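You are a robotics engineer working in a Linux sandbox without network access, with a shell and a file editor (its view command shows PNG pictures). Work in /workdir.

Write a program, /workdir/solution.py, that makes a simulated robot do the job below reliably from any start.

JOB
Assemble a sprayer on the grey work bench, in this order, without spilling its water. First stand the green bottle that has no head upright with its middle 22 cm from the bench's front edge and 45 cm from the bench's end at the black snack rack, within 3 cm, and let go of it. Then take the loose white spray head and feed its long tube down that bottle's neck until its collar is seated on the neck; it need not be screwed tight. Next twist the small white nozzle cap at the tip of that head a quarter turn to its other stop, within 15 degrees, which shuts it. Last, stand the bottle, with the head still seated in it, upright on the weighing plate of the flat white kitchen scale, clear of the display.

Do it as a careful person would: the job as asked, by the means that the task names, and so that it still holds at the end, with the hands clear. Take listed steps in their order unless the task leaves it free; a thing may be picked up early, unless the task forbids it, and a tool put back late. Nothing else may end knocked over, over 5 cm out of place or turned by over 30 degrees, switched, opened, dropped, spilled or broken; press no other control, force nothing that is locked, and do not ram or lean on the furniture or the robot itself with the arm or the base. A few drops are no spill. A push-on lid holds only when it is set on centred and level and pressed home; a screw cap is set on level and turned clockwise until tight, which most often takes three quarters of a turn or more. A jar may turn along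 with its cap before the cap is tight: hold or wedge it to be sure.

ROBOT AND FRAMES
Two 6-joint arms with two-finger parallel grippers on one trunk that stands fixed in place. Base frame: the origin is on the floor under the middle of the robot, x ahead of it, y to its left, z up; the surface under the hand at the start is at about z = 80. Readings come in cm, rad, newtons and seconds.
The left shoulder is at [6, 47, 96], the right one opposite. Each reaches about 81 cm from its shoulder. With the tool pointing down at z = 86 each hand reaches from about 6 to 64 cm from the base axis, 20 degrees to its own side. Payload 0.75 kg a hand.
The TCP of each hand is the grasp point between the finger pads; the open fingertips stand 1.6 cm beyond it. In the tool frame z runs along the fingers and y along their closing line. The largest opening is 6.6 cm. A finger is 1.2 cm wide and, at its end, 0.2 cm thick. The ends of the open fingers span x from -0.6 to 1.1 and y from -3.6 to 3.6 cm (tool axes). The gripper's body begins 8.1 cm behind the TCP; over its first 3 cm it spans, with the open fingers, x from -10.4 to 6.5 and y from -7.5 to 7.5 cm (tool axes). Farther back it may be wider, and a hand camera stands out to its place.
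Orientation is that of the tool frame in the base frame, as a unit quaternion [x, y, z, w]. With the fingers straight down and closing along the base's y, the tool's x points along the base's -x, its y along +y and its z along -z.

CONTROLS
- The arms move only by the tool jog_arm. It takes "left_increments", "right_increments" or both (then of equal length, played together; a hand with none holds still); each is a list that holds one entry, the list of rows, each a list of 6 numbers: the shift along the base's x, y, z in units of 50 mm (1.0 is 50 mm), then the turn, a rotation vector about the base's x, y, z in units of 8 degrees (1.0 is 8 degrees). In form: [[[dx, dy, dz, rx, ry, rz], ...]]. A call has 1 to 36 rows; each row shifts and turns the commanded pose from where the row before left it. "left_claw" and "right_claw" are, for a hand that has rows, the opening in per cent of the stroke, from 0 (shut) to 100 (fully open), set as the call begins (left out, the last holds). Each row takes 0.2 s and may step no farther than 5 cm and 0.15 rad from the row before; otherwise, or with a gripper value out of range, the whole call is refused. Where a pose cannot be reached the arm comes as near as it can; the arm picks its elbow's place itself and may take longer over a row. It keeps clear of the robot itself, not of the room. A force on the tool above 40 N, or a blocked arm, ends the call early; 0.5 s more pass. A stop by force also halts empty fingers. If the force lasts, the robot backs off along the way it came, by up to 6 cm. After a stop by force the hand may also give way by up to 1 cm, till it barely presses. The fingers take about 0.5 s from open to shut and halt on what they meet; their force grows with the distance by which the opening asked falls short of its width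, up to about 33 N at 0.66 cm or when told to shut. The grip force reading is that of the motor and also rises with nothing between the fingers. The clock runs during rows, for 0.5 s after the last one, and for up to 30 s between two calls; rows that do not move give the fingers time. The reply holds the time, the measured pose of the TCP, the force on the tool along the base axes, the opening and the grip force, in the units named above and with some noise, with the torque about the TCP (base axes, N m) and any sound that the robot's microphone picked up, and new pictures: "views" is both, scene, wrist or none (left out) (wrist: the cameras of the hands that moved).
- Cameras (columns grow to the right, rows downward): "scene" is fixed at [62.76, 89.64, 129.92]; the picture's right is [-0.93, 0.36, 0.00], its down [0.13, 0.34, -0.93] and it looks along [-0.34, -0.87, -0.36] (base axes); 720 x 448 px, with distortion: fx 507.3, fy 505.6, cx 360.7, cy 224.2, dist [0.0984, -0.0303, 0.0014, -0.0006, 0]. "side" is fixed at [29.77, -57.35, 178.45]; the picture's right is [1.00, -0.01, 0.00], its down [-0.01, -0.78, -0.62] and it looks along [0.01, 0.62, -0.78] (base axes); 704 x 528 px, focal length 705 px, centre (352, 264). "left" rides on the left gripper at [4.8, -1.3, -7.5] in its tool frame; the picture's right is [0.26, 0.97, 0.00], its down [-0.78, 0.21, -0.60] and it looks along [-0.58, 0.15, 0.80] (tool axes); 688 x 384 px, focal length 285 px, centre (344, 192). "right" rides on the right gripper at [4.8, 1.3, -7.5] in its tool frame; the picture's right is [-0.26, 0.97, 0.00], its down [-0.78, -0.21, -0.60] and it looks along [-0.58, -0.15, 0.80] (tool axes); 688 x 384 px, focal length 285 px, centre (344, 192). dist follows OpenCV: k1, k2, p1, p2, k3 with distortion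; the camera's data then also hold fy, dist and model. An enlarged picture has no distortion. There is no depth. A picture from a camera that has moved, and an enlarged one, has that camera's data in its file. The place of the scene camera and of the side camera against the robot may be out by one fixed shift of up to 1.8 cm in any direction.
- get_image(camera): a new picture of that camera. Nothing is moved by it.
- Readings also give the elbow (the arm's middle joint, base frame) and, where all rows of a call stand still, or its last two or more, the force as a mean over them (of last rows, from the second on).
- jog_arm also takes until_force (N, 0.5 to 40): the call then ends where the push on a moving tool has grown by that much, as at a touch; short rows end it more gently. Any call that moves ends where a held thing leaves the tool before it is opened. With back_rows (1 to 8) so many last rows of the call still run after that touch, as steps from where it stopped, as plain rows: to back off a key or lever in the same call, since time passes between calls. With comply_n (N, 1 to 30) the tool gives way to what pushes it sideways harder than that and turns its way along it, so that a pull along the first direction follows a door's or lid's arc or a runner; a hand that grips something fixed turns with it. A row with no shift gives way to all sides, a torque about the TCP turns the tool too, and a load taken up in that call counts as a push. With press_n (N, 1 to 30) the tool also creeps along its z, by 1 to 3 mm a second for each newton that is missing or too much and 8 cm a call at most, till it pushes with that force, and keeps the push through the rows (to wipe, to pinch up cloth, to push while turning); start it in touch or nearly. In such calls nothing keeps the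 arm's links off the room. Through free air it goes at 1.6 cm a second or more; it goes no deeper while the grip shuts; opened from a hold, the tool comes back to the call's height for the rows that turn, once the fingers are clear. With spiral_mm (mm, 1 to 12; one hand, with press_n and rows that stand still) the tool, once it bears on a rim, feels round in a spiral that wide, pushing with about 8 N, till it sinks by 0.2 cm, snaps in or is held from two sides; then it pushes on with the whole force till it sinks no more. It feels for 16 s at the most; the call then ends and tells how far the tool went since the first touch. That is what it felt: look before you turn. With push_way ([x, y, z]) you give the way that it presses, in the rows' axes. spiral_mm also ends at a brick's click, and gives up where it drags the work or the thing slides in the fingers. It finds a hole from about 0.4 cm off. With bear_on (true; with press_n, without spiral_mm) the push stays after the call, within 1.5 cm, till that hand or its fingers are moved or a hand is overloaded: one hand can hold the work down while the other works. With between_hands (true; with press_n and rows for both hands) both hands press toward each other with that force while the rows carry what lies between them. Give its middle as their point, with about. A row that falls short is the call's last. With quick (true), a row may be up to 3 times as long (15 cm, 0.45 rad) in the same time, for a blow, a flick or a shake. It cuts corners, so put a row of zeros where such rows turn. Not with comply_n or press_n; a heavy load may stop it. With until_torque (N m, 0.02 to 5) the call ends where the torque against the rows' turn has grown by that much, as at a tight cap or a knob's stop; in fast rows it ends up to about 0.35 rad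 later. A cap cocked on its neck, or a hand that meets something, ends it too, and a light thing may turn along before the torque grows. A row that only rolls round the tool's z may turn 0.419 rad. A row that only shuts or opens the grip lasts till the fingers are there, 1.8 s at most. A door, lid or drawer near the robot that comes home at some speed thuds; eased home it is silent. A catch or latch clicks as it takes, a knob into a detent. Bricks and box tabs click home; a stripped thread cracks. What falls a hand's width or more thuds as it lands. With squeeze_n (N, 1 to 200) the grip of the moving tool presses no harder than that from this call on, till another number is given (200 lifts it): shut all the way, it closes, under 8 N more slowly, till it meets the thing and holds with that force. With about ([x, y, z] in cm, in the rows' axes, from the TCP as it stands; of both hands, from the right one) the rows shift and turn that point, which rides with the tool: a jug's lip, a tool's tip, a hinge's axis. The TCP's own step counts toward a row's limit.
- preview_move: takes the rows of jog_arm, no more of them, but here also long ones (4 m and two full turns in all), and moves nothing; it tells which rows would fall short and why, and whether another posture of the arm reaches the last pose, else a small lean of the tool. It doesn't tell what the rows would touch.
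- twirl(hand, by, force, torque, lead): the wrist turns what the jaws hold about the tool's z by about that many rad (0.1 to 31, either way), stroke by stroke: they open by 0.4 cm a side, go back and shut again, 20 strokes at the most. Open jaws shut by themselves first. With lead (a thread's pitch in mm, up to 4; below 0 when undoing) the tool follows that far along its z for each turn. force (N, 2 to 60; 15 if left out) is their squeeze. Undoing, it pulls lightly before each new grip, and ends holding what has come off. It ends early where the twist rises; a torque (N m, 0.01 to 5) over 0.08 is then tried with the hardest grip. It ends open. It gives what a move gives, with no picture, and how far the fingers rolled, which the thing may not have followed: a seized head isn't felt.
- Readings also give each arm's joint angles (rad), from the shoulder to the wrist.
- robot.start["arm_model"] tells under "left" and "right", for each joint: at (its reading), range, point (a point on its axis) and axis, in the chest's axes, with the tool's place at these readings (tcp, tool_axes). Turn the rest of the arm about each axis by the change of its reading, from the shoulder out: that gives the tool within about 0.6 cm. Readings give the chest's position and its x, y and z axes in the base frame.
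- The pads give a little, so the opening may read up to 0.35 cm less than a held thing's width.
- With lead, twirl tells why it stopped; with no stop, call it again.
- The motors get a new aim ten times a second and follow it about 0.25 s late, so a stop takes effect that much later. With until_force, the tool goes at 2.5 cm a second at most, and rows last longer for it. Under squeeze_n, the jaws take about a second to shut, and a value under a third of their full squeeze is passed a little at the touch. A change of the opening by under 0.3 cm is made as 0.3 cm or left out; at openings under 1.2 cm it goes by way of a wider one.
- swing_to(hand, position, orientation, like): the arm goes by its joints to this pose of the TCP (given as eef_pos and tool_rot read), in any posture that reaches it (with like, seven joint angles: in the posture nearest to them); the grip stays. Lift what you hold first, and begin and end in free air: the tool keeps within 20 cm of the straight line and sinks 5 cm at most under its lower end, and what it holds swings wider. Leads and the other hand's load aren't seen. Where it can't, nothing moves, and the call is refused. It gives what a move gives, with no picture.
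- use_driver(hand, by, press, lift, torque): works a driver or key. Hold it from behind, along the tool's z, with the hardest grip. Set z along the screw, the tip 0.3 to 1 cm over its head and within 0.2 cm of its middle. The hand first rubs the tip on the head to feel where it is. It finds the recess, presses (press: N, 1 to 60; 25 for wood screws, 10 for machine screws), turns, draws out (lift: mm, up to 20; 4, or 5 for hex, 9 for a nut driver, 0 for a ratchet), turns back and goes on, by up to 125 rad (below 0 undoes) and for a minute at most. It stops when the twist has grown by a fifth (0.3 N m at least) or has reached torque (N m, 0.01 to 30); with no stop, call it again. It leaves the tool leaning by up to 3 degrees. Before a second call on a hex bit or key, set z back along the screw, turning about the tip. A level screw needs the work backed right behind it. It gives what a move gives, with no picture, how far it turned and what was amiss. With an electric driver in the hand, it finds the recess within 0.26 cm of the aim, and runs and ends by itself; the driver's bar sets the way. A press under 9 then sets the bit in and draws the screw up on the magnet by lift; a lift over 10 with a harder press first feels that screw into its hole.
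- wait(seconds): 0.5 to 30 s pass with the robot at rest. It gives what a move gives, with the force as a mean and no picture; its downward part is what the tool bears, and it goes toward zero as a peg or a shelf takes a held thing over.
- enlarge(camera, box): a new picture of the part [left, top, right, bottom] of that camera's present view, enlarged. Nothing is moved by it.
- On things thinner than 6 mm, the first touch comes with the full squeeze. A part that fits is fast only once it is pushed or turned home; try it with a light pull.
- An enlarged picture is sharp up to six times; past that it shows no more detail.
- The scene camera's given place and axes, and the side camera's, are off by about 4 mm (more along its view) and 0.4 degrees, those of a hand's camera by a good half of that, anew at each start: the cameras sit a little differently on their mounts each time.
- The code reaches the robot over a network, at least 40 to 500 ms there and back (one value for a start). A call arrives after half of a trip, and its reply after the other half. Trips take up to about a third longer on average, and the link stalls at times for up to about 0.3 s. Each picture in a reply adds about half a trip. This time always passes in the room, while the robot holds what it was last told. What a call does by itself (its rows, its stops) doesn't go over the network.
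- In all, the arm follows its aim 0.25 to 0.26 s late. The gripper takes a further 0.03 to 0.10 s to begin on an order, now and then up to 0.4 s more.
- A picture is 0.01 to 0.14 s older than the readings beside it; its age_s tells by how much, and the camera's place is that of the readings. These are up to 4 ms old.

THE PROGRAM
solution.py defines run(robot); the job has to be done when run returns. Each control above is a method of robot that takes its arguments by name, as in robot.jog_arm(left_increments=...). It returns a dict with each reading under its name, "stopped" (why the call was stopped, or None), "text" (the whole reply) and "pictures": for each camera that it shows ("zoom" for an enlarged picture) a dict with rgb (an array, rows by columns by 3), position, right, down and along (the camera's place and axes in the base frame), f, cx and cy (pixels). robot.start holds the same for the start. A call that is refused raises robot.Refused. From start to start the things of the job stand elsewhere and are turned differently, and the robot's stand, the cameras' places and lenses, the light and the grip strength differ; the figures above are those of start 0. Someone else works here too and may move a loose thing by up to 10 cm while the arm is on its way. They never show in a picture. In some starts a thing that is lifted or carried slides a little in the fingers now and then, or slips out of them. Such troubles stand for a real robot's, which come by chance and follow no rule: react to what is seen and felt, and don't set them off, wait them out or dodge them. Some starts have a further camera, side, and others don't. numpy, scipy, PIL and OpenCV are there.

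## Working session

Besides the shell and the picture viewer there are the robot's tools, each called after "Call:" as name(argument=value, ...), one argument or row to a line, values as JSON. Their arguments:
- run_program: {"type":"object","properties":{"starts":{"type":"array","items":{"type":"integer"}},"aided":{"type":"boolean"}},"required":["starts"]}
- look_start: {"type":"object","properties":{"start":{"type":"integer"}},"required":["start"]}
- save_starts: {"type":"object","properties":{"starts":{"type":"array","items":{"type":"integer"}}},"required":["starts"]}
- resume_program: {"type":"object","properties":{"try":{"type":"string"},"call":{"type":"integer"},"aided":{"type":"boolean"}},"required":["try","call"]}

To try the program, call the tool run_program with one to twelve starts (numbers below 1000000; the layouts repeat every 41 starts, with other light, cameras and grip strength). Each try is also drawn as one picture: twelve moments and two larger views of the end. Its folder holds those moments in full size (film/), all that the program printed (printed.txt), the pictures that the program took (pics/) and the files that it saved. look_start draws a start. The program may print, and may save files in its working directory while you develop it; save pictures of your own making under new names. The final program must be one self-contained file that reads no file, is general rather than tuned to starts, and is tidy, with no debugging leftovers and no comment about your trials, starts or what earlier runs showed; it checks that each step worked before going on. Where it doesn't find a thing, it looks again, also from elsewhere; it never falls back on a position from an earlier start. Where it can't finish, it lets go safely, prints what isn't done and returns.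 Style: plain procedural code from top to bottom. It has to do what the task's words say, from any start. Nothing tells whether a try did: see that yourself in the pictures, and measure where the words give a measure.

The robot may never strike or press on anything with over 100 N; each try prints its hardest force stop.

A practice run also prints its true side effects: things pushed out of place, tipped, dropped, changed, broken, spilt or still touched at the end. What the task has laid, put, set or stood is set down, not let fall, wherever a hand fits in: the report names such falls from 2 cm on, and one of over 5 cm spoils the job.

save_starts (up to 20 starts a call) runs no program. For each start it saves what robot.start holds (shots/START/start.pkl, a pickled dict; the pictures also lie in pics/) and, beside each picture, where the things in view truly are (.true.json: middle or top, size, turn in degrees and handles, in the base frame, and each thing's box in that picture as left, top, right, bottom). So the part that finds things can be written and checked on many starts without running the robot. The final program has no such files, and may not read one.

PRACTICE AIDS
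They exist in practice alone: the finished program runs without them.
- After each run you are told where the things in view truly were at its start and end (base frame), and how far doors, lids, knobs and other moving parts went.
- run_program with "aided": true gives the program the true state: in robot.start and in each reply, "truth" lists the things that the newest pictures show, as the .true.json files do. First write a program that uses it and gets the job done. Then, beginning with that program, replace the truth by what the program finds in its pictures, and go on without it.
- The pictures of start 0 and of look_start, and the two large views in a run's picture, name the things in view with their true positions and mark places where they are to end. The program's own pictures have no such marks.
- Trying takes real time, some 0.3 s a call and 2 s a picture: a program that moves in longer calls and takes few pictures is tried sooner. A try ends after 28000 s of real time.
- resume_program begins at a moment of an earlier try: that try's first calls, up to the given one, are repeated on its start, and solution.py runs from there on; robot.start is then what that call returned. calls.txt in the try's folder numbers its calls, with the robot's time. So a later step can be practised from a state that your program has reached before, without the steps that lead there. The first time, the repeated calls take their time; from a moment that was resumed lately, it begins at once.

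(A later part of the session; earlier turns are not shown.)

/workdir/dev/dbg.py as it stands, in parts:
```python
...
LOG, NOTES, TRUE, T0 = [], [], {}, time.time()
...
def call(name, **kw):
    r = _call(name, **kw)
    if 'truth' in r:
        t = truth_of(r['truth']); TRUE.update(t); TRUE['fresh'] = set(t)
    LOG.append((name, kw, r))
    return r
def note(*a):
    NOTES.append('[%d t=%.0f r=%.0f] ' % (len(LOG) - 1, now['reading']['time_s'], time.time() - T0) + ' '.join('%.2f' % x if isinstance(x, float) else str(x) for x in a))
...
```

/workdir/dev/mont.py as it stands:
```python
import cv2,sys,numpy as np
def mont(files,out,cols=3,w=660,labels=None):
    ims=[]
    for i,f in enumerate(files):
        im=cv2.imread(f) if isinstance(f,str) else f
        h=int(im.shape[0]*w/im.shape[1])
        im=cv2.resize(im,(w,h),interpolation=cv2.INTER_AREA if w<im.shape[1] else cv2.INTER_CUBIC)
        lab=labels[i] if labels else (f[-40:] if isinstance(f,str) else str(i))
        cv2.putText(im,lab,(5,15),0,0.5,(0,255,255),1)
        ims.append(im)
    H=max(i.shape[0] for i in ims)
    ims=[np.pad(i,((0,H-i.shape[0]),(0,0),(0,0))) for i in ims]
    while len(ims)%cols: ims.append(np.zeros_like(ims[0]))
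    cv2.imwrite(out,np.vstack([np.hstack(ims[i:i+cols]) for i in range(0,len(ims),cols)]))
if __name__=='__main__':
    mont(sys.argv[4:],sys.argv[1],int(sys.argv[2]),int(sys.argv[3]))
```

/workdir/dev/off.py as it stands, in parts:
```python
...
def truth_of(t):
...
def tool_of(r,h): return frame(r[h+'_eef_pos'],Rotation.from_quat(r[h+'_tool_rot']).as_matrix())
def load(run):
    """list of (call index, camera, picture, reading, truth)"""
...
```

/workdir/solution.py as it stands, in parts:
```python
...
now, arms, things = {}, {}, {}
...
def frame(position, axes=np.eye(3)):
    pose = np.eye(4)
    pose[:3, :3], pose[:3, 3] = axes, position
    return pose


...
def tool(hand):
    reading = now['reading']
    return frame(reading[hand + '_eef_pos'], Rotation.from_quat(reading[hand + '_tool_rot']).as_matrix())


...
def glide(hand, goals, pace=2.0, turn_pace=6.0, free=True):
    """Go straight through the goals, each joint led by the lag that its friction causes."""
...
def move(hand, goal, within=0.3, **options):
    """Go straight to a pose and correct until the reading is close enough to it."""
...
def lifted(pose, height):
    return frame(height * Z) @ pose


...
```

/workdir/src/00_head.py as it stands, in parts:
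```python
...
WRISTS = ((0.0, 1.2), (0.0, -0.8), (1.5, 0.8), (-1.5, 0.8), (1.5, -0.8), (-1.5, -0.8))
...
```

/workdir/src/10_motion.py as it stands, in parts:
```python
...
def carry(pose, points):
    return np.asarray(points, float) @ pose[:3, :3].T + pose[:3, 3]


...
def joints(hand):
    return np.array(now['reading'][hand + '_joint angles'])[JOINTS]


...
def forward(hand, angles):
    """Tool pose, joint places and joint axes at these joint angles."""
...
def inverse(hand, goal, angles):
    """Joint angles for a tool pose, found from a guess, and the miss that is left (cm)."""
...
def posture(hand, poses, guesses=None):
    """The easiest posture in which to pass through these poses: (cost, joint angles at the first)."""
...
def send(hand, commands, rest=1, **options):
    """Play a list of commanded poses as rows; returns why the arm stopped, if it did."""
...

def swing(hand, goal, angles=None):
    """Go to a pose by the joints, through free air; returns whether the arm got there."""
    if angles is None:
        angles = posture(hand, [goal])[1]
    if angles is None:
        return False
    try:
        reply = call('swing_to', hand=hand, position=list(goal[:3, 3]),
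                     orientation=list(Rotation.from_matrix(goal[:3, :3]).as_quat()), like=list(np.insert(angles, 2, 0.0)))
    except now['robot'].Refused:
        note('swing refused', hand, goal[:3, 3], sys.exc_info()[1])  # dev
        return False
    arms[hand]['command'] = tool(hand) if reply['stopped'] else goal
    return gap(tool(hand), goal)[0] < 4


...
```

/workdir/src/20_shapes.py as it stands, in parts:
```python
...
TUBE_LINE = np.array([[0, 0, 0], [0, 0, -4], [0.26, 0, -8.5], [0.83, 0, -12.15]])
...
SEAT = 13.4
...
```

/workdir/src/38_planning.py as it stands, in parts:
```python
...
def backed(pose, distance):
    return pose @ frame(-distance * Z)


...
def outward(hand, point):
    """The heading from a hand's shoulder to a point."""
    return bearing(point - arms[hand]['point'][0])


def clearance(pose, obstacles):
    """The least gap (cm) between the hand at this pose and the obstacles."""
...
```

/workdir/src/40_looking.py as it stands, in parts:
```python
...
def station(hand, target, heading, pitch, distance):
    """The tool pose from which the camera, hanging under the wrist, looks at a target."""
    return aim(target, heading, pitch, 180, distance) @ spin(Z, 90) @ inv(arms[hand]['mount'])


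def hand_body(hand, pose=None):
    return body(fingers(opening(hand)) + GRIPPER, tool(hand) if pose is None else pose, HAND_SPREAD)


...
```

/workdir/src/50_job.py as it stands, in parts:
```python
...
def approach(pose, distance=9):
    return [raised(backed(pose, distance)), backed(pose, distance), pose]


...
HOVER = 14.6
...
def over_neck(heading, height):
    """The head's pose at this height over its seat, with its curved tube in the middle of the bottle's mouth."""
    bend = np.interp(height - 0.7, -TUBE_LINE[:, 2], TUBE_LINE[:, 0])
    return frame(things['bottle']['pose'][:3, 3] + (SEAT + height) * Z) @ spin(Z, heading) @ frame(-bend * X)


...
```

View /workdir/pics/m.png

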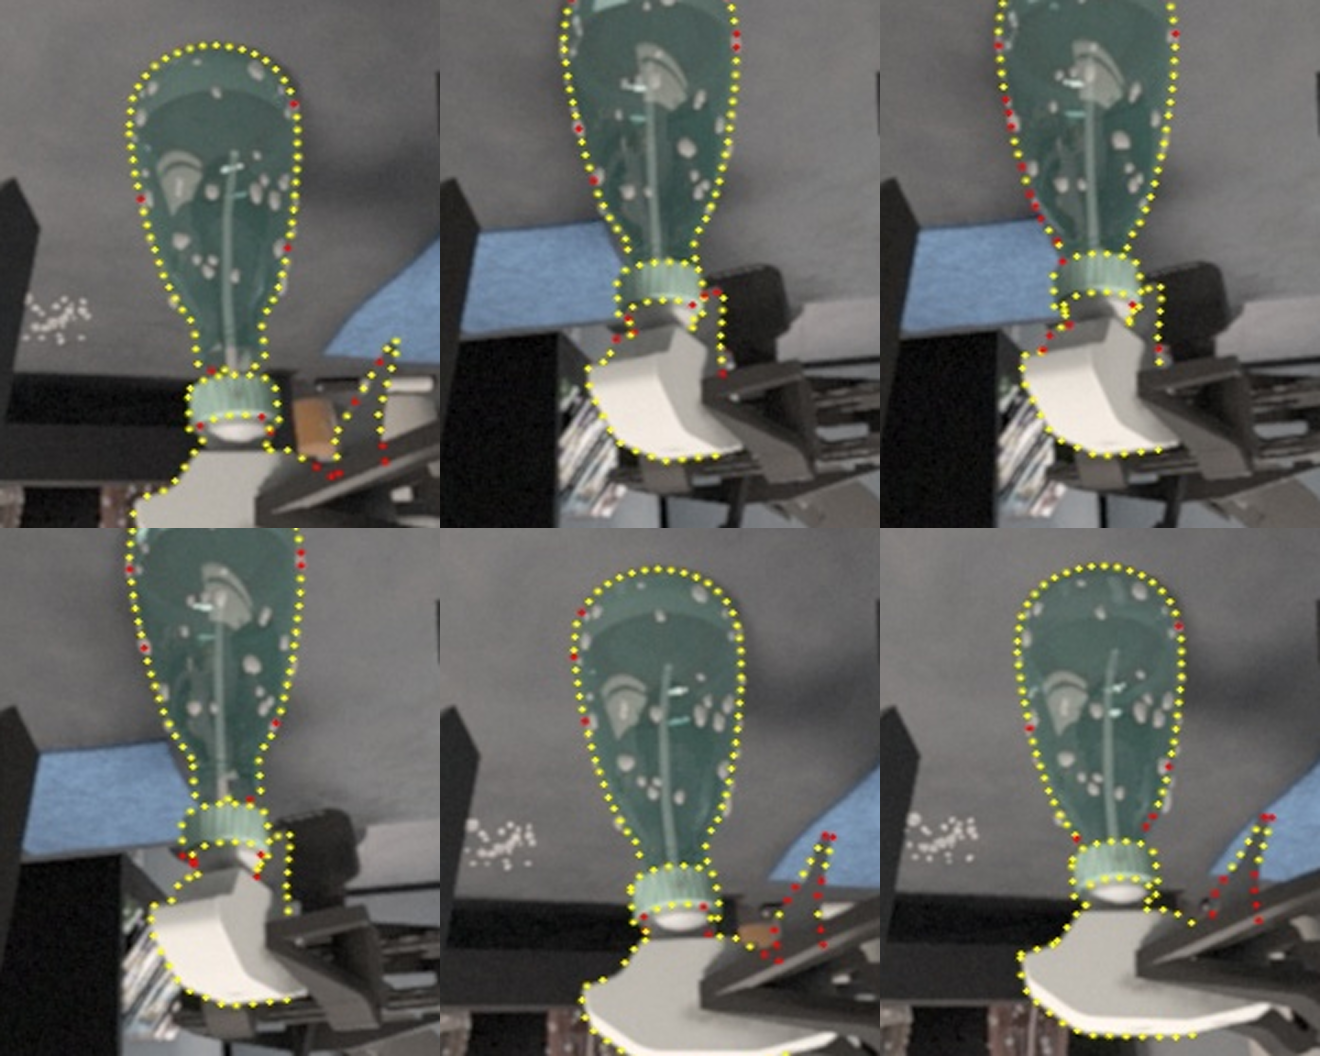

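```bash
cd /workdir && cat > dev/t8.py <<'E'
exec(open('/workdir/dev/off.py').read())
run,a,b=sys.argv[1],int(sys.argv[2]),int(sys.argv[3])
L=pickle.load(open(f'runs/{run}/log.pkl','rb'))
for i,(n,k,r) in enumerate(L):
    if not a<=i<=b or 'left_eef_pos' not in r: continue
    t=truth_of(r.get('truth',[])); T=tool_of(r,'left')
    s=f"{i} {n[:3]} {'L' if 'left_increments' in k else 'R'} t={r['time_s']:.1f} tcp {T[:3,3]} F {np.round(r['left_contact_force'])}"
    if 'left_increments' in k: s+=f" cmd {np.sum(k['left_increments'][0],0)[:3]*5}"
    if 'head' in t and 'bottle' in t:
        H=inv(T)@t['head']
        s+=f" rel {t['head'][:3,3]-t['bottle'][:3,3]-SEAT*Z} tilt {t['tilt']} hz {np.degrees(t['head'][:2,2])} inhand {H[:3,3]}"
    print(s)
E
python3 dev/t8.py 012_start3 52 106
```

```text
52 jog L t=110.6 tcp [48.97  7.42 99.38] F [ 7. -5. -8.] cmd [0.05 0.04 0.11] rel [0.16 0.03 1.65] tilt 0 hz [ 0.7 -0.4] inhand [-4.16 -0.91  1.69]
53 jog L t=111.7 tcp [49.05  7.41 99.62] F [10. -5. -7.] cmd [0.31 0.14 0.27] rel [0.21 0.04 1.95] tilt 0 hz [ 0.15 -0.55] inhand [-4.11 -0.83  1.65]
54 jog R t=113.4 tcp [49.05  7.41 99.62] F [ 9. -5. -8.] rel [0.21 0.04 1.95] tilt 0 hz [ 0.15 -0.55] inhand [-4.11 -0.83  1.65]
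56 jog R t=118.2 tcp [49.06  7.41 99.62] F [ 9. -4. -8.] rel [0.21 0.04 1.95] tilt 0 hz [ 0.15 -0.55] inhand [-4.12 -0.81  1.64]
58 jog L t=121.6 tcp [49.12  7.63 98.52] F [-1. -1.  5.] cmd [-0.09  0.01 -3.27] rel [0.36 0.23 0.75] tilt 0 hz [ 0.14 -0.55] inhand [-4.2  -0.91  1.71]
59 jog L t=122.6 tcp [49.07  7.61 98.5 ] F [14. -6. -8.] cmd [-0.29 -0.13  1.95] rel [0.26 0.23 0.75] tilt 0 hz [ 0.7 -0.4] inhand [-4.18 -0.9   1.69]
60 jog L t=123.7 tcp [48.86  7.46 98.66] F [ 2. -0. -9.] cmd [ 0.02 -0.28  0.59] rel [0.06 0.03 0.95] tilt 0 hz [ 0.14 -0.55] inhand [-4.14 -0.87  1.73]
61 jog L t=124.8 tcp [48.83  7.3  98.79] F [-8.  4.  3.] cmd [ 0.08 -0.15 -1.8 ] rel [ 0.07 -0.13  1.1 ] tilt 0 hz [0. 0.] inhand [-4.12 -0.93  1.71]
62 jog L t=126.0 tcp [48.88  7.43 98.76] F [-15.   7.   4.] cmd [ 0.27  0.26 -0.1 ] rel [ 0.07 -0.03  1.  ] tilt 0 hz [0. 0.] inhand [-4.19 -0.86  1.73]
63 jog L t=128.3 tcp [48.98  7.41 98.5 ] F [ 0.  1. 13.] cmd [-0.26  0.13 -2.59] rel [ 0.15 -0.01  0.81] tilt 0 hz [-0.84  0.96] inhand [-4.18 -0.89  1.67]
64 jog R t=129.4 tcp [48.99  7.41 98.5 ] F [ 0. -0. 14.] rel [ 0.15 -0.01  0.71] tilt 0 hz [-0.84  0.96] inhand [-4.28 -0.88  1.67]
66 jog R t=134.3 tcp [49.    7.41 98.5 ] F [ 1. -1. 13.] rel [ 0.15 -0.01  0.81] tilt 0 hz [-0.84  0.96] inhand [-4.18 -0.86  1.66]
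68 jog L t=138.3 tcp [48.92  7.39 99.45] F [-3.  1. -9.] cmd [ 0.21 -0.06  5.33] rel [ 0.05 -0.01  1.81] tilt 0 hz [-0.84  0.96] inhand [-4.13 -0.85  1.65]
69 jog L t=139.4 tcp [48.8   7.18 99.44] F [ -2.   2. -10.] cmd [-0.22 -0.31  0.07] rel [-0.14 -0.07  1.75] tilt 0 hz [ 0.14 -0.55] inhand [-4.13 -0.86  1.63]
70 jog L t=140.5 tcp [48.88  7.23 99.83] F [-3.  0. -8.] cmd [0.17 0.22 0.25] rel [-0.04  0.03  2.15] tilt 0 hz [-0.42 -0.69] inhand [-4.15 -0.83  1.55]
71 jog L t=141.6 tcp [49.09  7.35 99.61] F [ 3. -1.  4.] cmd [ 0.07  0.19 -2.88] rel [0.21 0.04 1.85] tilt 0 hz [ 0.15 -0.55] inhand [-4.2  -0.88  1.7 ]
72 jog L t=142.7 tcp [48.96  7.34 99.53] F [ 2. -2.  4.] cmd [-0.17 -0.03  0.01] rel [0.06 0.03 1.85] tilt 0 hz [ 0.14 -0.55] inhand [-4.12 -0.86  1.69]
73 jog R t=143.8 tcp [48.96  7.34 99.53] F [ 1. -2.  4.] rel [0.06 0.03 1.85] tilt 0 hz [ 0.14 -0.55] inhand [-4.12 -0.86  1.69]
75 jog R t=148.8 tcp [48.96  7.34 99.53] F [ 2. -2.  5.] rel [0.06 0.03 1.85] tilt 0 hz [ 0.14 -0.55] inhand [-4.12 -0.87  1.69]
77 jog L t=152.0 tcp [48.8   7.28 98.77] F [ 4. -1.  4.] cmd [-0.13 -0.15 -0.9 ] rel [-0.09  0.04  1.05] tilt 0 hz [ 0.15 -0.55] inhand [-4.17 -0.88  1.63]
78 jog L t=153.1 tcp [48.81  7.25 98.37] F [-0. -1.  5.] cmd [ 0.18  0.15 -0.2 ] rel [-0.09 -0.06  0.65] tilt 0 hz [ 0.15 -0.55] inhand [-4.15 -0.87  1.71]
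79 jog L t=154.2 tcp [49.02  7.3  98.71] F [-2.  1. -9.] cmd [0.27 0.1  2.91] rel [0.07 0.03 0.95] tilt 0 hz [ 0.71 -0.41] inhand [-4.2  -0.86  1.64]
80 jog L t=156.5 tcp [49.2   7.44 98.49] F [ 3. -1. 14.] cmd [-0.08  0.09 -4.8 ] rel [0.32 0.2  0.71] tilt 0 hz [-0.31  1.11] inhand [-4.27 -0.95  1.61]
81 jog R t=157.6 tcp [49.21  7.44 98.49] F [ 3. -2. 14.] rel [0.32 0.2  0.71] tilt 0 hz [-0.31  1.11] inhand [-4.27 -0.94  1.61]
83 jog R t=162.4 tcp [49.21  7.44 98.49] F [ 3. -2. 14.] rel [0.32 0.2  0.71] tilt 0 hz [-0.31  1.11] inhand [-4.27 -0.94  1.6 ]
85 jog L t=166.4 tcp [49.24  7.58 99.4 ] F [  2.  -1. -10.] cmd [ 0.21 -0.04  5.36] rel [0.32 0.3  1.71] tilt 0 hz [-0.31  1.11] inhand [-4.17 -0.89  1.66]
86 jog L t=167.5 tcp [49.15  7.27 99.56] F [-1.  2. -9.] cmd [-0.25 -0.52  0.21] rel [0.16 0.13 1.85] tilt 0 hz [ 0.14 -0.55] inhand [-4.16 -0.89  1.63]
87 jog L t=168.6 tcp [48.93  7.05 99.76] F [13. -8. -6.] cmd [-0.48  0.01 -0.41] rel [ 0.01 -0.06  2.05] tilt 0 hz [-0.41 -0.7 ] inhand [-4.18 -0.93  1.59]
88 jog L t=169.8 tcp [49.14  7.37 99.51] F [ 0. -2.  4.] cmd [ 0.54  0.38 -2.21] rel [0.11 0.24 1.75] tilt 0 hz [-0.41 -0.7 ] inhand [-4.22 -0.83  1.6 ]
89 jog L t=170.9 tcp [49.    7.22 99.43] F [13. -5. -7.] cmd [-0.32 -0.24  2.04] rel [-0.04  0.03  1.75] tilt 0 hz [ 0.14 -0.55] inhand [-4.12 -0.85  1.66]
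90 jog L t=172.0 tcp [48.98  7.15 99.75] F [-0.  0. -9.] cmd [ 0.09 -0.17  0.81] rel [0.01 0.04 2.05] tilt 0 hz [-0.41 -0.7 ] inhand [-4.16 -0.88  1.59]
91 jog R t=173.1 tcp [48.97  7.15 99.79] F [ 2. -1. -7.] rel [0.01 0.04 2.05] tilt 0 hz [-0.41 -0.7 ] inhand [-4.21 -0.89  1.59]
93 jog R t=177.9 tcp [48.97  7.15 99.8 ] F [ 2. -1. -8.] rel [0.01 0.04 2.05] tilt 0 hz [-0.41 -0.7 ] inhand [-4.22 -0.89  1.59]
95 jog L t=181.2 tcp [49.18  7.08 98.63] F [-14.   7.   4.] cmd [ 0.34 -0.09 -3.08] rel [ 0.2  -0.01  0.89] tilt 0 hz [-0.27 -1.25] inhand [-4.19 -0.87  1.59]
96 jog L t=182.3 tcp [49.14  7.12 98.55] F [16. -9. -6.] cmd [-0.37  0.26  1.35] rel [ 0.15 -0.02  0.79] tilt 0 hz [ 0.29 -1.11] inhand [-4.19 -0.91  1.66]
97 jog L t=183.4 tcp [49.09  7.13 98.6 ] F [16. -9. -8.] cmd [0.   0.05 0.08] rel [ 0.05 -0.02  0.89] tilt 0 hz [ 0.29 -1.11] inhand [-4.15 -0.84  1.64]
98 jog L t=184.5 tcp [49.07  7.13 98.62] F [14. -8. -6.] cmd [0.05 0.03 0.07] rel [ 0.05 -0.02  0.89] tilt 0 hz [ 0.29 -1.11] inhand [-4.16 -0.86  1.65]
99 jog L t=185.5 tcp [49.1   7.18 98.59] F [12. -8. -7.] cmd [0.02 0.02 0.04] rel [0.05 0.08 0.89] tilt 0 hz [ 0.29 -1.11] inhand [-4.14 -0.83  1.6 ]
100 jog L t=187.8 tcp [49.11  7.19 98.48] F [-6.  4. 13.] cmd [ 0.11 -0.09 -4.  ] rel [-0.01  0.02  0.76] tilt 1 hz [-0.14  0.55] inhand [-4.2  -0.82  1.64]
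101 jog R t=188.9 tcp [49.11  7.19 98.48] F [-5.  4. 13.] rel [-0.01  0.02  0.76] tilt 1 hz [-0.14  0.55] inhand [-4.2  -0.82  1.63]
103 jog R t=193.8 tcp [49.11  7.2  97.69] F [-1.  2.  7.] rel [ 0.07 -0.03  0.  ] tilt 0 hz [0. 0.] inhand [-4.15 -0.9   1.66]
105 jog L t=197.7 tcp [49.13  7.31 98.14] F [  0.  -0. -11.] cmd [ 0.15 -0.03  4.33] rel [ 0.06 -0.07 -0.05] tilt 1 hz [ 0.14 -0.55] inhand [-4.13 -0.9   1.68]
106 jog L t=199.0 tcp [49.48  7.12 99.  ] F [ -1.   1. -11.] cmd [ 0.18 -0.29  1.1 ] rel [ 0.18 -0.18  0.04] tilt 2 hz [ 1.54 -1.36] inhand [-4.06 -0.84  1.66]
```

```bash
cd /workdir && cat > dev/state.py <<'E'
"""state.py RUN CALL: replay the run's own program on its log up to CALL and save its state to dev/state.txt (python source)."""
import sys, pickle, importlib.util, os, base64, zlib, tempfile
run, N = sys.argv[1], int(sys.argv[2])
L = pickle.load(open(f'/workdir/runs/{run}/log.pkl', 'rb'))
spec = importlib.util.spec_from_file_location('old', f'/workdir/runs/{run}/solution.py'); m = importlib.util.module_from_spec(spec); spec.loader.exec_module(m)
os.chdir(tempfile.mkdtemp())
class Stop(BaseException): pass
import copy
snap = {}
class Fake:
    class Refused(Exception): pass
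    start = L[0][2]; i = 0
    def __getattr__(s, name):
        def f(**kw):
            if s.i >= N: 
                fr = sys._getframe(); loc = {}
                while fr:
                    if fr.f_code.co_name in ('feed_tube', 'seat_head', 'shut_nozzle', 'move_to_scale'):
                        loc.update({k: v for k, v in fr.f_locals.items() if k in ('heading', 'grasp', 'width', 'stations', 'in_hand') and k not in loc})
                    fr = fr.f_back
                snap['loc'] = loc
                raise Stop
            n, k, r = L[s.i + 1]
            if n != name or (name == 'swing_to' and abs(k['position'][0] - kw['position'][0]) > 1e-3): raise Fake.Refused()
            s.i += 1
            if s.i == N: snap['arms'] = copy.deepcopy(m.arms)
            return r
        return f
try: m.run(Fake())
except Stop: pass
names = {id(getattr(m, n)): n for n in ('BOTTLE', 'HEAD', 'SCALE', 'EDGE', 'SPRAYER', 'FURNITURE')}
st = dict(arms=snap['arms'], things={k: dict(v, parts=names[id(v['parts'])]) for k, v in m.things.items()}, now={k: v for k, v in m.now.items() if k not in ('robot', 'reading')}, loc=snap.get('loc', {}), true=m.TRUE)
open('/workdir/dev/state.txt', 'w').write('STATE = %r\n' % base64.b64encode(zlib.compress(pickle.dumps(st))) + '''
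def restore(robot):
    import base64, zlib
    st = pickle.loads(zlib.decompress(base64.b64decode(STATE)))
    arms.update(st['arms']); now.update(st['now'], robot=robot, reading=robot.start); TRUE.update(st['true'])
    things.update({k: dict(v, parts=globals()[v['parts']]) for k, v in st['things'].items()})
    return st['loc']
''')
print('saved', list(st['things']), list(st['loc']))
E
python3 dev/state.py 012_start3 56
cat > dev/x1.py <<'E'
def rel(tag):
    d = TRUE['head'][:3, 3] - TRUE['bottle'][:3, 3] - SEAT * Z
    note(tag, 'rel', d, 'tilt', TRUE['tilt'], 'bottle', TRUE['bottle'][:2, 3], 'tcp', tool('left')[:3, 3], 'F', np.round(now['reading']['left_contact_force']))
    return d
def _run(robot):
    loc = restore(robot)
    call('wait', seconds=0.5); d = rel('start')
    move('left', frame([0.3 - d[0], -d[1], 1.1 - d[2]]) @ tool('left'), 0.2, pace=0.5); rel('off')
    glide('left', [lifted(tool('left'), -0.6)], pace=0.3, free=False); rel('touch')
    r = call('jog_arm', left_increments=[[[0] * 6] * 10], press_n=8, spiral_mm=7, push_way=[0, 0, -1]); rel('spiral')
    note(r['stopped'], [k for k in r if len(k) > 30], r['text'][:600])
E
cat src/*.py dev/dbg.py dev/state.txt dev/x1.py > solution.py; python3 -c "import solution"
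```

```text
saved ['bottle', 'head', 'front', 'end', 'room'] ['heading', 'grasp', 'width', 'stations', 'in_hand']
```

Call:
resume_program(
  try="012_start3",
  call=56,
  aided=true,
)

```text
start 3: the program ran to its end; ended at 140 s after 4 calls; force stops 0; side effects: bench sprayer green/cap is still touched; picture: runs/013_start3/film.png
truly, at the start (base frame, cm): green spray bottle middle [61.0, 10.2, 87.1], turned -44.0 degrees; strip for the arms' bases top [40.0, -24.0, 80.0], turned -90.0 degrees; hooded spray head middle [31.3, 35.2, 82.5], turned -93.0 degrees; green bottle's nozzle middle [31.0, 28.9, 89.6], turned to 90.0 degrees (shut 0.0, open 90.0); kitchen scale pan top [42.6, -17.0, 81.8], turned -90.0 degrees; trigger middle [31.2, 32.0, 87.8], turned to -0.0 degrees (shut 0.0, open 20.0); kitchen scale tare button middle [32.2, -22.5, 81.9], slid to -0.0 (shut 0.0, open 0.2); kitchen scale middle [40.8, -17.0, 80.9], turned -90.0 degrees
truly, at the end (base frame, cm): green spray bottle middle [50.3, 6.2, 87.2], turned -54.0 degrees; strip for the arms' bases top [40.0, -24.0, 80.0], turned -90.0 degrees; hooded spray head middle [50.5, 7.3, 91.6], turned -77.0 degrees; green bottle's nozzle middle [49.0, 12.8, 99.2], turned to 90.0 degrees (shut 0.0, open 90.0); kitchen scale pan top [42.6, -17.0, 81.8], turned -90.0 degrees; trigger middle [49.4, 11.7, 95.8], turned to -0.0 degrees (shut 0.0, open 20.0); kitchen scale middle [40.8, -17.0, 80.9], turned -90.0 degrees; kitchen scale tare button middle [32.2, -22.5, 81.9], slid to -0.0 (shut 0.0, open 0.2); cleaning cloth middle [68.2, 36.3, 80.3], its own corners [[56.6, 47.1, 80.5], [57.2, 25.4, 80.3], [79.2, 25.9, 80.3], [78.6, 47.7, 80.3]], 100% lying open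; cleaning cloth middle [64.3, -44.3, 80.3], its own corners [[58.6, -35.8, 80.4], [56.6, -50.4, 80.4], [69.7, -52.6, 80.3], [71.6, -37.9, 80.5]], 100% lying open; top black drawer unit drawer middle [56.4, 22.0, 57.1], slid to 0.0 (shut 0.0, open 48.5)
truly, parts that move: green bottle's nozzle turns from 0 (shut) to 90 (open) degrees: 90 at the start, 90 to 90 on the way, 90 at the end; trigger turns from 0 (shut) to 20 (open) degrees: -0 at the start, -0 to -0 on the way, -0 at the end; kitchen scale tare button slides from 0 (shut) to 2 (open) mm: -0 at the start, -0 to -0 on the way, -0 at the end; trigger turns from 0 (shut) to 20 (open) degrees: -0 at the start, -0 to -0 on the way, -0 at the end; trigger turns from 0 (shut) to 20 (open) degrees: -0 at the start, -0 to -0 on the way, -0 at the end; clear bottle's nozzle turns from 0 (shut) to 90 (open) degrees: 90 at the start, 90 to 90 on the way, 90 at the end; trigger turns from 0 (shut) to 20 (open) degrees: -0 at the start, -0 to -0 on the way, -0 at the end; top black drawer unit drawer slides from 0 (shut) to 485 (open) mm: 0 at the start, 0 to 0 on the way, 0 at the end
```

```bash
cd /workdir; cat $(ls -d runs/* | tail -1)/notes.txt
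```

```text
[1 t=119 r=241] start rel [0.21 0.04 1.95] tilt 0 bottle [49.9  6.4] tcp [49.04  7.44 99.62] F [ 9. -5. -7.]
[2 t=121 r=244] off rel [0.47 0.1  1.  ] tilt 0 bottle [49.9  6.4] tcp [49.22  7.55 98.68] F [-10.   4.   3.]
[3 t=122 r=248] touch rel [0.53 0.21 0.8 ] tilt 0 bottle [49.9  6.4] tcp [49.17  7.61 98.53] F [ 3. -2.  7.]
[4 t=140 r=316] spiral rel [0.29 0.56 0.74] tilt 2 bottle [50.3  6.2] tcp [49.37  7.95 98.5 ] F [-6.  2. 11.]
[4 t=140 r=316] None ["left joints allow a turn about the tool's z of", 'the left tool went since the first touch'] time_s: 139.5
left_eef_pos: [49.37, 7.95, 98.5]
left_tool_rot: [0.561, -0.47, 0.528, 0.43]
left_contact_force: [-6.4, 2.0, 10.7]
left_mean force: [-1.67, 0.66, 11.58]
left_wrist_torque: [-0.43, 0.02, -0.04]
left_gripper_width: 2.4
left_grip_force: 20.1
left_joint angles: [0.457, 0.545, 0.0, 1.698, 1.95, 1.03, 0.803]
left_elbow: [24.5, 37.88, 118.6]
right_eef_pos: [47.73, -9.08, 100.08]
right_tool_rot: [0.734, -0.642, -0.121, -0.185]
right_contact_force: [-17.9, -11.8, -4.8]
right_mean force: [-17.88, -11.77, -5.85]
right_wrist_torque: [0.1, -0.31, -0.17]
right_gripper_width: 6.6
right_grip_for
```

```bash
cd /workdir && python3 - <<'E'
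p='src/10_motion.py'; s=open(p).read()
s=s.replace('''def swing(hand, goal''','''def nudge(hand, steps, pace=0.005):
    """Turn single joints by small steps (rad). The others are eased to the middle of their friction, so that they stay."""
    arm = arms[hand]
    angles = inverse(hand, tool(hand), joints(hand))[0]
    lead = inverse(hand, arm['command'], angles)[0] - angles
    low, high = arm['lag'] + 0.2 * np.array([[1], [-1]]) * np.diff(arm['lag'], axis=0)
    lead = np.where(steps > 0, np.maximum(lead, high), np.where(steps < 0, np.minimum(lead, low), (low + high) / 2))
    parts = np.linspace(0, 1, int(abs(steps).max() / pace) + 2)
    return send(hand, [forward(hand, angles + lead + part * steps)[0] for part in parts])


def levers(hand, point):
    """How far (cm) a point that rides with the tool moves for a radian of each joint."""
    _, places, axes = forward(hand, joints(hand))
    return np.cross(axes, point - places).T


def rise(hand, height):
    """Go up or down a little by the shoulder alone, which keeps the tool's place over the bench."""
    return nudge(hand, np.eye(6)[1] * height / levers(hand, tool(hand)[:3, 3])[2, 1])


def creep(hand, offset, place, within=0.04):
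    """Bring a point of the tool over a place very exactly, by the waist and the elbow."""
    for _ in range(8):
        point = carry(tool(hand), offset)
        lever = levers(hand, point)
        miss = place - point
        miss -= lever[:, 1] * miss[2] / lever[2, 1]
        steps = np.zeros(6)
        steps[[0, 2]] = np.linalg.solve(lever[:2, [0, 2]], miss[:2])
        steps[abs(steps) * norm(lever[:2], axis=0) < within] = 0
        note('creep', miss[:2], steps[[0, 2]] * 1000)  # dev
        if not steps.any() or nudge(hand, steps):
            break


def swing(hand, goal''')
open(p,'w').write(s)
E
cat > dev/x1.py <<'E'
def rel(tag):
    d = TRUE['head'][:3, 3] - TRUE['bottle'][:3, 3] - SEAT * Z
    note(tag, 'rel', d, 'tilt', TRUE['tilt'], 'bottle', TRUE['bottle'][:2, 3], 'by reading', carry(tool('left'), OFF) - GOAL, 'F', np.round(now['reading']['left_contact_force']))
    return d
OFF = np.array([-4.16, -0.87, 1.66]); GOAL = np.array([49.9, 6.4, 93.4])
def _run(robot):
    loc = restore(robot)
    call('wait', seconds=0.5); d = rel('start'); note(arms['left']['lag'] * 1000)
    for dx, dy in ((0.3, 0), (0.3, 0.2), (-0.2, 0.1), (-0.1, -0.2), (0, 0.1)):
        creep('left', OFF, GOAL + [dx, dy, 0.7]); rel('crept %g %g' % (dx, dy))
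        rise('left', 1.2 - (carry(tool('left'), OFF) - GOAL)[2]); rel('down')
        rise('left', 1.0); rel('up')
    for dx in (0.3, 0.22, 0.15, 0.08, 0, -0.08):
        GOAL[:2] = TRUE['bottle'][:2, 3]
        creep('left', OFF, GOAL + [dx, 0, 0.7]); rel('crept %g' % dx)
        rise('left', -0.4 - (carry(tool('left'), OFF) - GOAL)[2]); rel('peck')
        call('wait', seconds=1.5)
        if rel('waited')[2] < 0.3: break
        rise('left', 1.3 - (carry(tool('left'), OFF) - GOAL)[2]); rel('up')
E
cat src/*.py dev/dbg.py dev/state.txt dev/x1.py > solution.py; python3 -c "import solution"
```

```text
(no output)
```

Call:
resume_program(
  try="012_start3",
  call=56,
  aided=true,
)

```text
start 3: the program ran to its end; ended at 230 s after 72 calls; force stops 0; side effects: bench sprayer green/cap is still touched; picture: runs/014_start3/film.png
truly, at the start (base frame, cm): green spray bottle middle [61.0, 10.2, 87.1], turned -44.0 degrees; strip for the arms' bases top [40.0, -24.0, 80.0], turned -90.0 degrees; hooded spray head middle [31.3, 35.2, 82.5], turned -93.0 degrees; green bottle's nozzle middle [31.0, 28.9, 89.6], turned to 90.0 degrees (shut 0.0, open 90.0); kitchen scale pan top [42.6, -17.0, 81.8], turned -90.0 degrees; trigger middle [31.2, 32.0, 87.8], turned to -0.0 degrees (shut 0.0, open 20.0); kitchen scale tare button middle [32.2, -22.5, 81.9], slid to -0.0 (shut 0.0, open 0.2); kitchen scale middle [40.8, -17.0, 80.9], turned -90.0 degrees
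truly, at the end (base frame, cm): green spray bottle middle [49.9, 6.4, 87.1], turned -53.0 degrees; strip for the arms' bases top [40.0, -24.0, 80.0], turned -90.0 degrees; hooded spray head middle [49.3, 7.1, 91.0], turned -71.0 degrees; green bottle's nozzle middle [48.5, 12.0, 99.2], turned to 90.0 degrees (shut 0.0, open 90.0); kitchen scale pan top [42.6, -17.0, 81.8], turned -90.0 degrees; trigger middle [48.4, 11.1, 95.7], turned to -0.0 degrees (shut 0.0, open 20.0); kitchen scale middle [40.8, -17.0, 80.9], turned -90.0 degrees; kitchen scale tare button middle [32.2, -22.5, 81.9], slid to -0.0 (shut 0.0, open 0.2); cleaning cloth middle [68.2, 36.3, 80.3], its own corners [[56.6, 47.1, 80.5], [57.2, 25.4, 80.3], [79.2, 25.9, 80.3], [78.6, 47.7, 80.3]], 100% lying open; cleaning cloth middle [64.3, -44.3, 80.3], its own corners [[58.6, -35.8, 80.4], [56.6, -50.4, 80.4], [69.7, -52.6, 80.3], [71.6, -37.9, 80.5]], 100% lying open; top black drawer unit drawer middle [56.4, 22.0, 57.1], slid to 0.0 (shut 0.0, open 48.5)
truly, parts that move: green bottle's nozzle turns from 0 (shut) to 90 (open) degrees: 90 at the start, 90 to 90 on the way, 90 at the end; trigger turns from 0 (shut) to 20 (open) degrees: -0 at the start, -0 to -0 on the way, -0 at the end; kitchen scale tare button slides from 0 (shut) to 2 (open) mm: -0 at the start, -0 to -0 on the way, -0 at the end; top black drawer unit drawer slides from 0 (shut) to 485 (open) mm: 0 at the start, 0 to 0 on the way, 0 at the end
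```

```bash
cd /workdir; cut -d' ' -f1,4- $(ls -d runs/* | tail -1)/notes.txt
```

```text
[1 start rel [0.21 0.04 1.95] tilt 0 bottle [49.9  6.4] by reading [0.25 0.07 1.9 ] F [ 9. -5. -7.]
[1 [[ -4.72 -45.4   -8.28  -2.    -5.    -5.  ]
 1.49  -6.64   1.38   2.     5.     5.  ]]
[1 creep [ 0.06 -0.08] [ 0.   -4.24]
[2 creep [ 0.02 -0.13] [ 1.79 -4.44]
[3 creep [ 0.01 -0.13] [ 1.87 -3.85]
[4 creep [-0.   -0.08] [ 1.26 -2.33]
[5 creep [-0.1   0.01] [0.   3.67]
[6 creep [-0.02 -0.07] [1.22 0.  ]
[7 creep [ 0.   -0.07] [ 1.13 -2.17]
[8 creep [-0.03 -0.07] [1.37 0.  ]
[9 crept 0.3 0 rel [0.33 0.07 1.85] tilt 0 bottle [49.9  6.4] by reading [0.37 0.04 1.83] F [ 8. -3. -1.]
[10 down rel [0.43 0.07 1.65] tilt 0 bottle [49.9  6.4] by reading [0.37 0.05 1.65] F [-1. -0.  5.]
[11 up rel [0.36 0.08 1.85] tilt 0 bottle [49.9  6.4] by reading [0.28 0.07 1.85] F [ 2.  0. -9.]
[11 creep [0.03 0.12] [-2.06  2.42]
[12 creep [-0.06 -0.03] [0.89 0.  ]
[13 creep [-0.04 -0.  ] [0. 0.]
[13 crept 0.3 0.2 rel [0.36 0.24 1.69] tilt 0 bottle [49.9  6.4] by reading [0.36 0.2  1.68] F [ 8. -3. -3.]
[14 down rel [0.36 0.24 1.69] tilt 0 bottle [49.9  6.4] by reading [0.37 0.2  1.67] F [ 0. -2.  5.]
[15 up rel [0.46 0.24 1.99] tilt 0 bottle [49.9  6.4] by reading [0.4  0.25 2.03] F [ 7. -4. -7.]
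[15 creep [-0.59 -0.15] [ 7.05 14.14]
[16 creep [-0.27 -0.02] [2.46 7.71]
[17 creep [ 0.1  -0.02] [ 0.   -3.53]
[18 creep [ 0.17 -0.04] [-0.74 -6.14]
[19 creep [ 0.14 -0.01] [-1.01 -4.6 ]
[20 creep [ 0.01 -0.  ] [0. 0.]
[20 crept -0.2 0.1 rel [-0.18  0.01  1.29] tilt 0 bottle [49.9  6.4] by reading [-0.19  0.1   1.32] F [-5.  3. -3.]
[21 down rel [-0.08  0.14  1.39] tilt 0 bottle [49.9  6.4] by reading [-0.1   0.15  1.34] F [-4.  4.  2.]
[22 up rel [-0.08  0.14  1.99] tilt 0 bottle [49.9  6.4] by reading [-0.11  0.19  1.92] F [11. -5. -8.]
[22 creep [ 0.02 -0.39] [  5.85 -11.74]
[23 creep [ 0.16 -0.14] [ 0.86 -8.9 ]
[24 creep [-0.08 -0.03] [1.12 0.  ]
[25 creep [-0.03  0.04] [0.   2.09]
[26 creep [0.05 0.  ] [0. 0.]
[26 crept -0.1 -0.2 rel [-0.14 -0.2   2.04] tilt 0 bottle [49.9  6.4] by reading [-0.14 -0.21  2.07] F [-0.  1. -2.]
[27 down rel [-0.2  -0.26  1.38] tilt 0 bottle [49.9  6.4] by reading [-0.15 -0.19  1.38] F [-10.   5.   2.]
[28 up rel [-0.2  -0.16  1.78] tilt 0 bottle [49.9  6.4] by reading [-0.2  -0.16  1.73] F [ 6. -3. -8.]
[28 creep [0.22 0.25] [-5.55  0.  ]
[29 creep [-0.02 -0.02] [0. 0.]
[29 crept 0 0.1 rel [0.11 0.08 1.79] tilt 0 bottle [49.9  6.4] by reading [0.03 0.11 1.8 ] F [-4.  1. -2.]
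[30 down rel [-0.06  0.12  1.53] tilt 0 bottle [49.9  6.4] by reading [-0.02  0.12  1.55] F [-4.  3.  3.]
[31 up rel [-0.07  0.11  1.74] tilt 0 bottle [49.9  6.4] by reading [-0.09  0.15  1.68] F [-2. -0. -9.]
[31 creep [ 0.4  -0.16] [ -0.94 -16.64]
[32 creep [ 0.15 -0.06] [ 0.   -6.45]
[33 creep [-0.05 -0.02] [0.71 0.  ]
[34 creep [-0.04 -0.03] [0.82 0.  ]
[35 creep [-0.05 -0.01] [0. 0.]
[35 crept 0.3 rel [ 0.35 -0.06  2.24] tilt 0 bottle [49.9  6.4] by reading [0.36 0.   2.19] F [ 1.  1. -2.]
[36 peck rel [ 0.33 -0.03  0.88] tilt 0 bottle [50.   6.3] by reading [ 0.39 -0.08  0.89] F [-11.   8.  10.]
[37 waited rel [ 0.33 -0.03  0.88] tilt 0 bottle [50.   6.3] by reading [ 0.4  -0.09  0.88] F [-12.   7.   9.]
[38 up rel [ 0.28 -0.14  0.88] tilt 0 bottle [50.   6.4] by reading [ 0.39 -0.09  0.84] F [ 4. -1. -7.]
[38 creep [-0.06  0.09] [-0.88  4.48]
[39 creep [-0.09  0.1 ] [-0.78  5.47]
[40 creep [-0.07  0.1 ] [-0.94  4.99]
[41 creep [-0.08  0.06] [0.   3.95]
[42 creep [-0.08  0.05] [0.  3.6]
[43 creep [-0.   -0.01] [0. 0.]
[43 crept 0.22 rel [ 0.38 -0.12  0.83] tilt 0 bottle [49.9  6.4] by reading [0.22 0.   0.8 ] F [13. -7.  2.]
[44 peck rel [ 0.33 -0.04  0.83] tilt 0 bottle [50.   6.3] by reading [ 0.31 -0.11  0.8 ] F [-12.   7.   8.]
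[45 waited rel [ 0.33 -0.04  0.83] tilt 0 bottle [50.   6.3] by reading [ 0.31 -0.11  0.78] F [-12.   7.   9.]
[46 up rel [ 0.43 -0.04  0.83] tilt 0 bottle [49.9  6.3] by reading [ 0.29 -0.12  0.74] F [-1.  1. -7.]
[46 creep [-0.24  0.02] [1.69 7.68]
[47 creep [-0.19  0.11] [0.   8.53]
[48 creep [-0.17  0.1 ] [0.   7.91]
[49 creep [-0.08  0.02] [0.   2.98]
[50 creep [-0.05  0.02] [0.   2.29]
[51 creep [-0.04 -0.  ] [0. 0.]
[51 crept 0.15 rel [ 0.21 -0.11  0.68] tilt 0 bottle [49.9  6.4] by reading [0.19 0.   0.67] F [16. -8.  0.]
[52 peck rel [ 0.25 -0.02  0.68] tilt 0 bottle [49.9  6.3] by reading [ 0.21 -0.03  0.65] F [-12.   8.   7.]
[53 waited rel [ 0.25 -0.12  0.68] tilt 0 bottle [49.9  6.4] by reading [ 0.21 -0.01  0.64] F [-12.   7.   6.]
[54 up rel [ 0.25 -0.12  0.78] tilt 0 bottle [49.9  6.4] by reading [ 0.19 -0.01  0.72] F [ 7. -3. -8.]
[54 creep [-0.11  0.11] [-0.73  6.36]
[55 creep [-0.11  0.07] [0.   5.13]
[56 creep [-0.12  0.08] [0.   5.56]
[57 creep [-0.11  0.07] [0.   5.16]
[58 creep [-0.05  0.01] [0.   1.68]
[59 creep [-0.05  0.  ] [0. 0.]
[59 crept 0.08 rel [ 0.17 -0.09  0.74] tilt 0 bottle [49.9  6.4] by reading [0.13 0.   0.63] F [13. -8.  1.]
[60 peck rel [ 0.22 -0.    0.65] tilt 0 bottle [49.9  6.3] by reading [ 0.15 -0.01  0.61] F [-11.   8.   8.]
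[61 waited rel [ 0.22 -0.    0.65] tilt 0 bottle [49.9  6.3] by reading [ 0.15 -0.01  0.59] F [-11.   9.   7.]
[62 up rel [ 0.22 -0.1   0.75] tilt 0 bottle [49.9  6.4] by reading [ 0.15 -0.01  0.62] F [ 6. -4. -7.]
[62 creep [-0.16  0.01] [1.09 4.96]
[63 creep [-0.12  0.01] [0.89 3.8 ]
[64 creep [-0.17  0.02] [1.07 5.46]
[65 creep [-0.17  0.03] [1.   5.93]
[66 creep [-0.14  0.04] [0.   5.28]
[67 creep [-0.15  0.01] [1.04 4.6 ]
[68 creep [-0.11 -0.  ] [0.92 3.23]
[69 creep [ 0.09 -0.04] [ 0.   -3.45]
[70 crept 0 rel [-0.07 -0.01  0.26] tilt 0 bottle [49.9  6.4] by reading [-0.13  0.06  0.21] F [-7.  3. -2.]
[71 peck rel [-0.07 -0.01  0.26] tilt 0 bottle [49.9  6.4] by reading [-0.12  0.07  0.21] F [-11.   6.   5.]
[72 waited rel [-0.07 -0.01  0.26] tilt 0 bottle [49.9  6.4] by reading [-0.12  0.07  0.21] F [-11.   6.   6.]
```

```bash
cd /workdir && python3 dev/state.py 012_start22 33 && cat > dev/t9.py <<'E'
import sys; sys.path.insert(0,'/workdir')
import glob
for f in sorted(glob.glob('/workdir/src/*.py'))+['/workdir/dev/dbg.py','/workdir/dev/state.txt']: exec(open(f).read())
L=pickle.load(open('runs/012_start22/log.pkl','rb'))
class R: start=L[33][2]
loc=restore(R); heading,grasp=loc['heading'],loc['grasp']
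print(arms['left']['range'].T); print('now',joints('left'),tool('left'))
low, high = (over_neck(heading, height) @ grasp for height in (0, HOVER + 4))
print(high)
for g in [np.array([0.7, 0.2, 1.5, roll, bend, twist]) for roll, bend in WRISTS for twist in (-1.6, 1.6)]:
    print(posture('left',[high] + approach(low, 8)[::-1],[g]))
foot = things['bottle']['pose'][:3, 3]
obstacles = [things['room'], things['bottle']]
obstacles += [hand_body('left', backed(over_neck(heading, height) @ grasp, back)) for height, back in ((HOVER, 0), (7, 0), (0, 0), (0, 8))]
middle = outward('right', foot); print(middle, heading)
for shift in (-30,-20,-10,0,10,20,30):
    P=[station('right', foot + height * Z, middle + shift + side * 32, 28, distance) for height, distance, side in ((19, 33, -1), (19, 33, 1), (12, 26, 1), (12, 26, -1))]
    print(shift,[round(clearance(p,obstacles),1) for p in P],[round(posture('right',[p])[0],1) for p in P])
E
python3 dev/t9.py
```

```text
saved ['bottle', 'head', 'front', 'end', 'room'] ['width', 'stations', 'grasp', 'heading']
[[-3.05 -1.82  0.03 -3.05 -1.83 -3.05]
 [ 3.05  1.22  3.11  3.05  2.2   3.05]]
now [ 0.27 -0.04  1.38 -0.06  1.74  1.52] [[ -0.3   -0.95   0.07  40.19]
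 [ -0.95   0.3    0.04  38.68]
 [ -0.06  -0.06  -1.   113.14]
 [  0.     0.     0.     1.  ]]
[[ -0.     0.4    0.92  54.45]
 [  0.    -0.92   0.4   10.22]
 [  1.     0.     0.   112.6 ]
 [  0.     0.     0.     1.  ]]
(np.float64(0.5579138436164726), array([ 0.98,  0.71,  0.94, -1.59,  1.39, -1.49]))
(np.float64(0.5604122747464604), array([ 0.98,  0.71,  0.94,  1.56, -1.39,  1.65]))
(inf, None)
(np.float64(0.5604107223955347), array([ 0.98,  0.71,  0.94,  1.56, -1.39,  1.65]))
(np.float64(0.560048188719113), array([ 0.98,  0.71,  0.94, -1.59,  1.39, -1.49]))
(np.float64(0.5604422572536083), array([ 0.98,  0.71,  0.94,  1.56, -1.39,  1.65]))
(np.float64(0.559998935005868), array([ 0.98,  0.71,  0.94, -1.59,  1.39, -1.49]))
(np.float64(0.5592089079623846), array([ 0.98,  0.71,  0.94, -1.59,  1.39, -1.49]))
(inf, None)
(np.float64(0.5603789669594494), array([ 0.98,  0.71,  0.94,  1.56, -1.39,  1.65]))
(np.float64(0.5600917285952883), array([ 0.98,  0.71,  0.94, -1.59,  1.39, -1.49]))
(np.float64(0.560158871692825), array([ 0.98,  0.71,  0.94,  1.56, -1.39,  1.65]))
50.15668711370169 113.56906588152711
-30 [np.float64(4.1), np.float64(1.4), np.float64(-3.5), np.float64(-0.4)] [inf, np.float64(0.2), np.float64(0.4), inf]
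-20 [np.float64(0.4), np.float64(4.6), np.float64(-1.9), np.float64(-2.9)] [inf, np.float64(0.6), np.float64(0.8), inf]
-10 [np.float64(-0.8), np.float64(6.0), np.float64(-1.9), np.float64(-6.0)] [inf, np.float64(2.9), np.float64(2.7), inf]
0 [np.float64(-0.8), np.float64(7.3), np.float64(-1.0), np.float64(-6.2)] [inf, inf, inf, inf]
10 [np.float64(-1.7), np.float64(8.4), np.float64(0.3), np.float64(-6.2)] [np.float64(2.8), inf, inf, np.float64(2.6)]
20 [np.float64(-1.7), np.float64(8.4), np.float64(1.3), np.float64(-7.0)] [np.float64(0.5), inf, inf, np.float64(0.7)]
30 [np.float64(-0.3), np.float64(8.4), np.float64(3.5), np.float64(-3.7)] [np.float64(0.2), inf, inf, np.float64(0.4)]
```

```bash
cd /workdir && cat >> dev/t9.py <<'E'
print()
a=joints('left'); b=np.array([ 0.98,  0.71,  0.94, -1.59,  1.39, -1.49])
for t in np.linspace(0,1,9):
    T=forward('left',a+t*(b-a))[0]; H=T@inv(grasp); print(round(t,2),T[:3,3],'tip',carry(H,TUBE_LINE[-1]),'z',T[:3,2])
print(L[33][2]['right_eef_pos'], L[33][2]['right_elbow'])
import re
for run in ['004','005','007','010']:
    for d in glob.glob(f'runs/{run}*/log.pkl'):
        LL=pickle.load(open(d,'rb')); z=[(k,r['pictures']['zoom']['rgb'].shape,r['pictures']['zoom']['f']) for n,k,r in LL if n=='enlarge']
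        print(d,z[:2]); break
E
python3 dev/t9.py | tail -15; cat runs/012_start22/calls.txt | sed -n 32,36p
```

```text
0.0 [ 40.21  38.62 113.13] tip [ 44.87  50.52 113.5 ] z [ 0.07  0.04 -1.  ]
0.12 [ 43.5   38.07 112.  ] tip [ 52.6   46.63 114.74] z [ 0.14  0.21 -0.97]
0.25 [ 46.72  36.79 111.32] tip [ 58.47  40.01 115.18] z [ 0.24  0.36 -0.9 ]
0.38 [ 49.71  34.65 111.04] tip [ 61.82  31.91 114.12] z [ 0.35  0.48 -0.8 ]
0.5 [ 52.32  31.57 111.12] tip [ 62.58  23.95 111.38] z [ 0.48  0.56 -0.68]
0.62 [ 54.32  27.5  111.44] tip [ 61.33  17.57 107.47] z [ 0.61  0.59 -0.52]
0.75 [ 55.48  22.47 111.9 ] tip [ 59.02  13.56 103.44] z [ 0.73  0.58 -0.35]
0.88 [ 55.57  16.61 112.34] tip [ 56.6   11.74 100.56] z [ 0.84  0.51 -0.18]
1.0 [ 54.39  10.09 112.61] tip [54.52 11.04 99.86] z [0.92 0.4  0.  ]
[26.3, -37.77, 115.57] [0.92, -49.29, 126.1]
runs/004_start22/log.pkl [({'camera': 'scene', 'box': [191, 216, 279, 303]}, (450, 720, 3), 2354.0), ({'camera': 'scene', 'box': [310, 280, 447, 416]}, (450, 720, 3), 1530.8)]
runs/005_start4/log.pkl [({'camera': 'scene', 'box': [180, 205, 267, 291]}, (450, 720, 3), 3087.8), ({'camera': 'scene', 'box': [69, 283, 244, 448]}, (450, 720, 3), 1626.9)]
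runs/007_start3/log.pkl []
runs/010_start3/log.pkl [({'camera': 'right', 'box': [248, 0, 454, 202]}, (384, 688, 3), 542.5), ({'camera': 'right', 'box': [248, 0, 454, 202]}, (384, 688, 3), 542.5)]
32 68.2 s jog_arm
33 72.2 s jog_arm
34 74.5 s jog_arm
35 76.1 s jog_arm
36 78.1 s jog_arm
```

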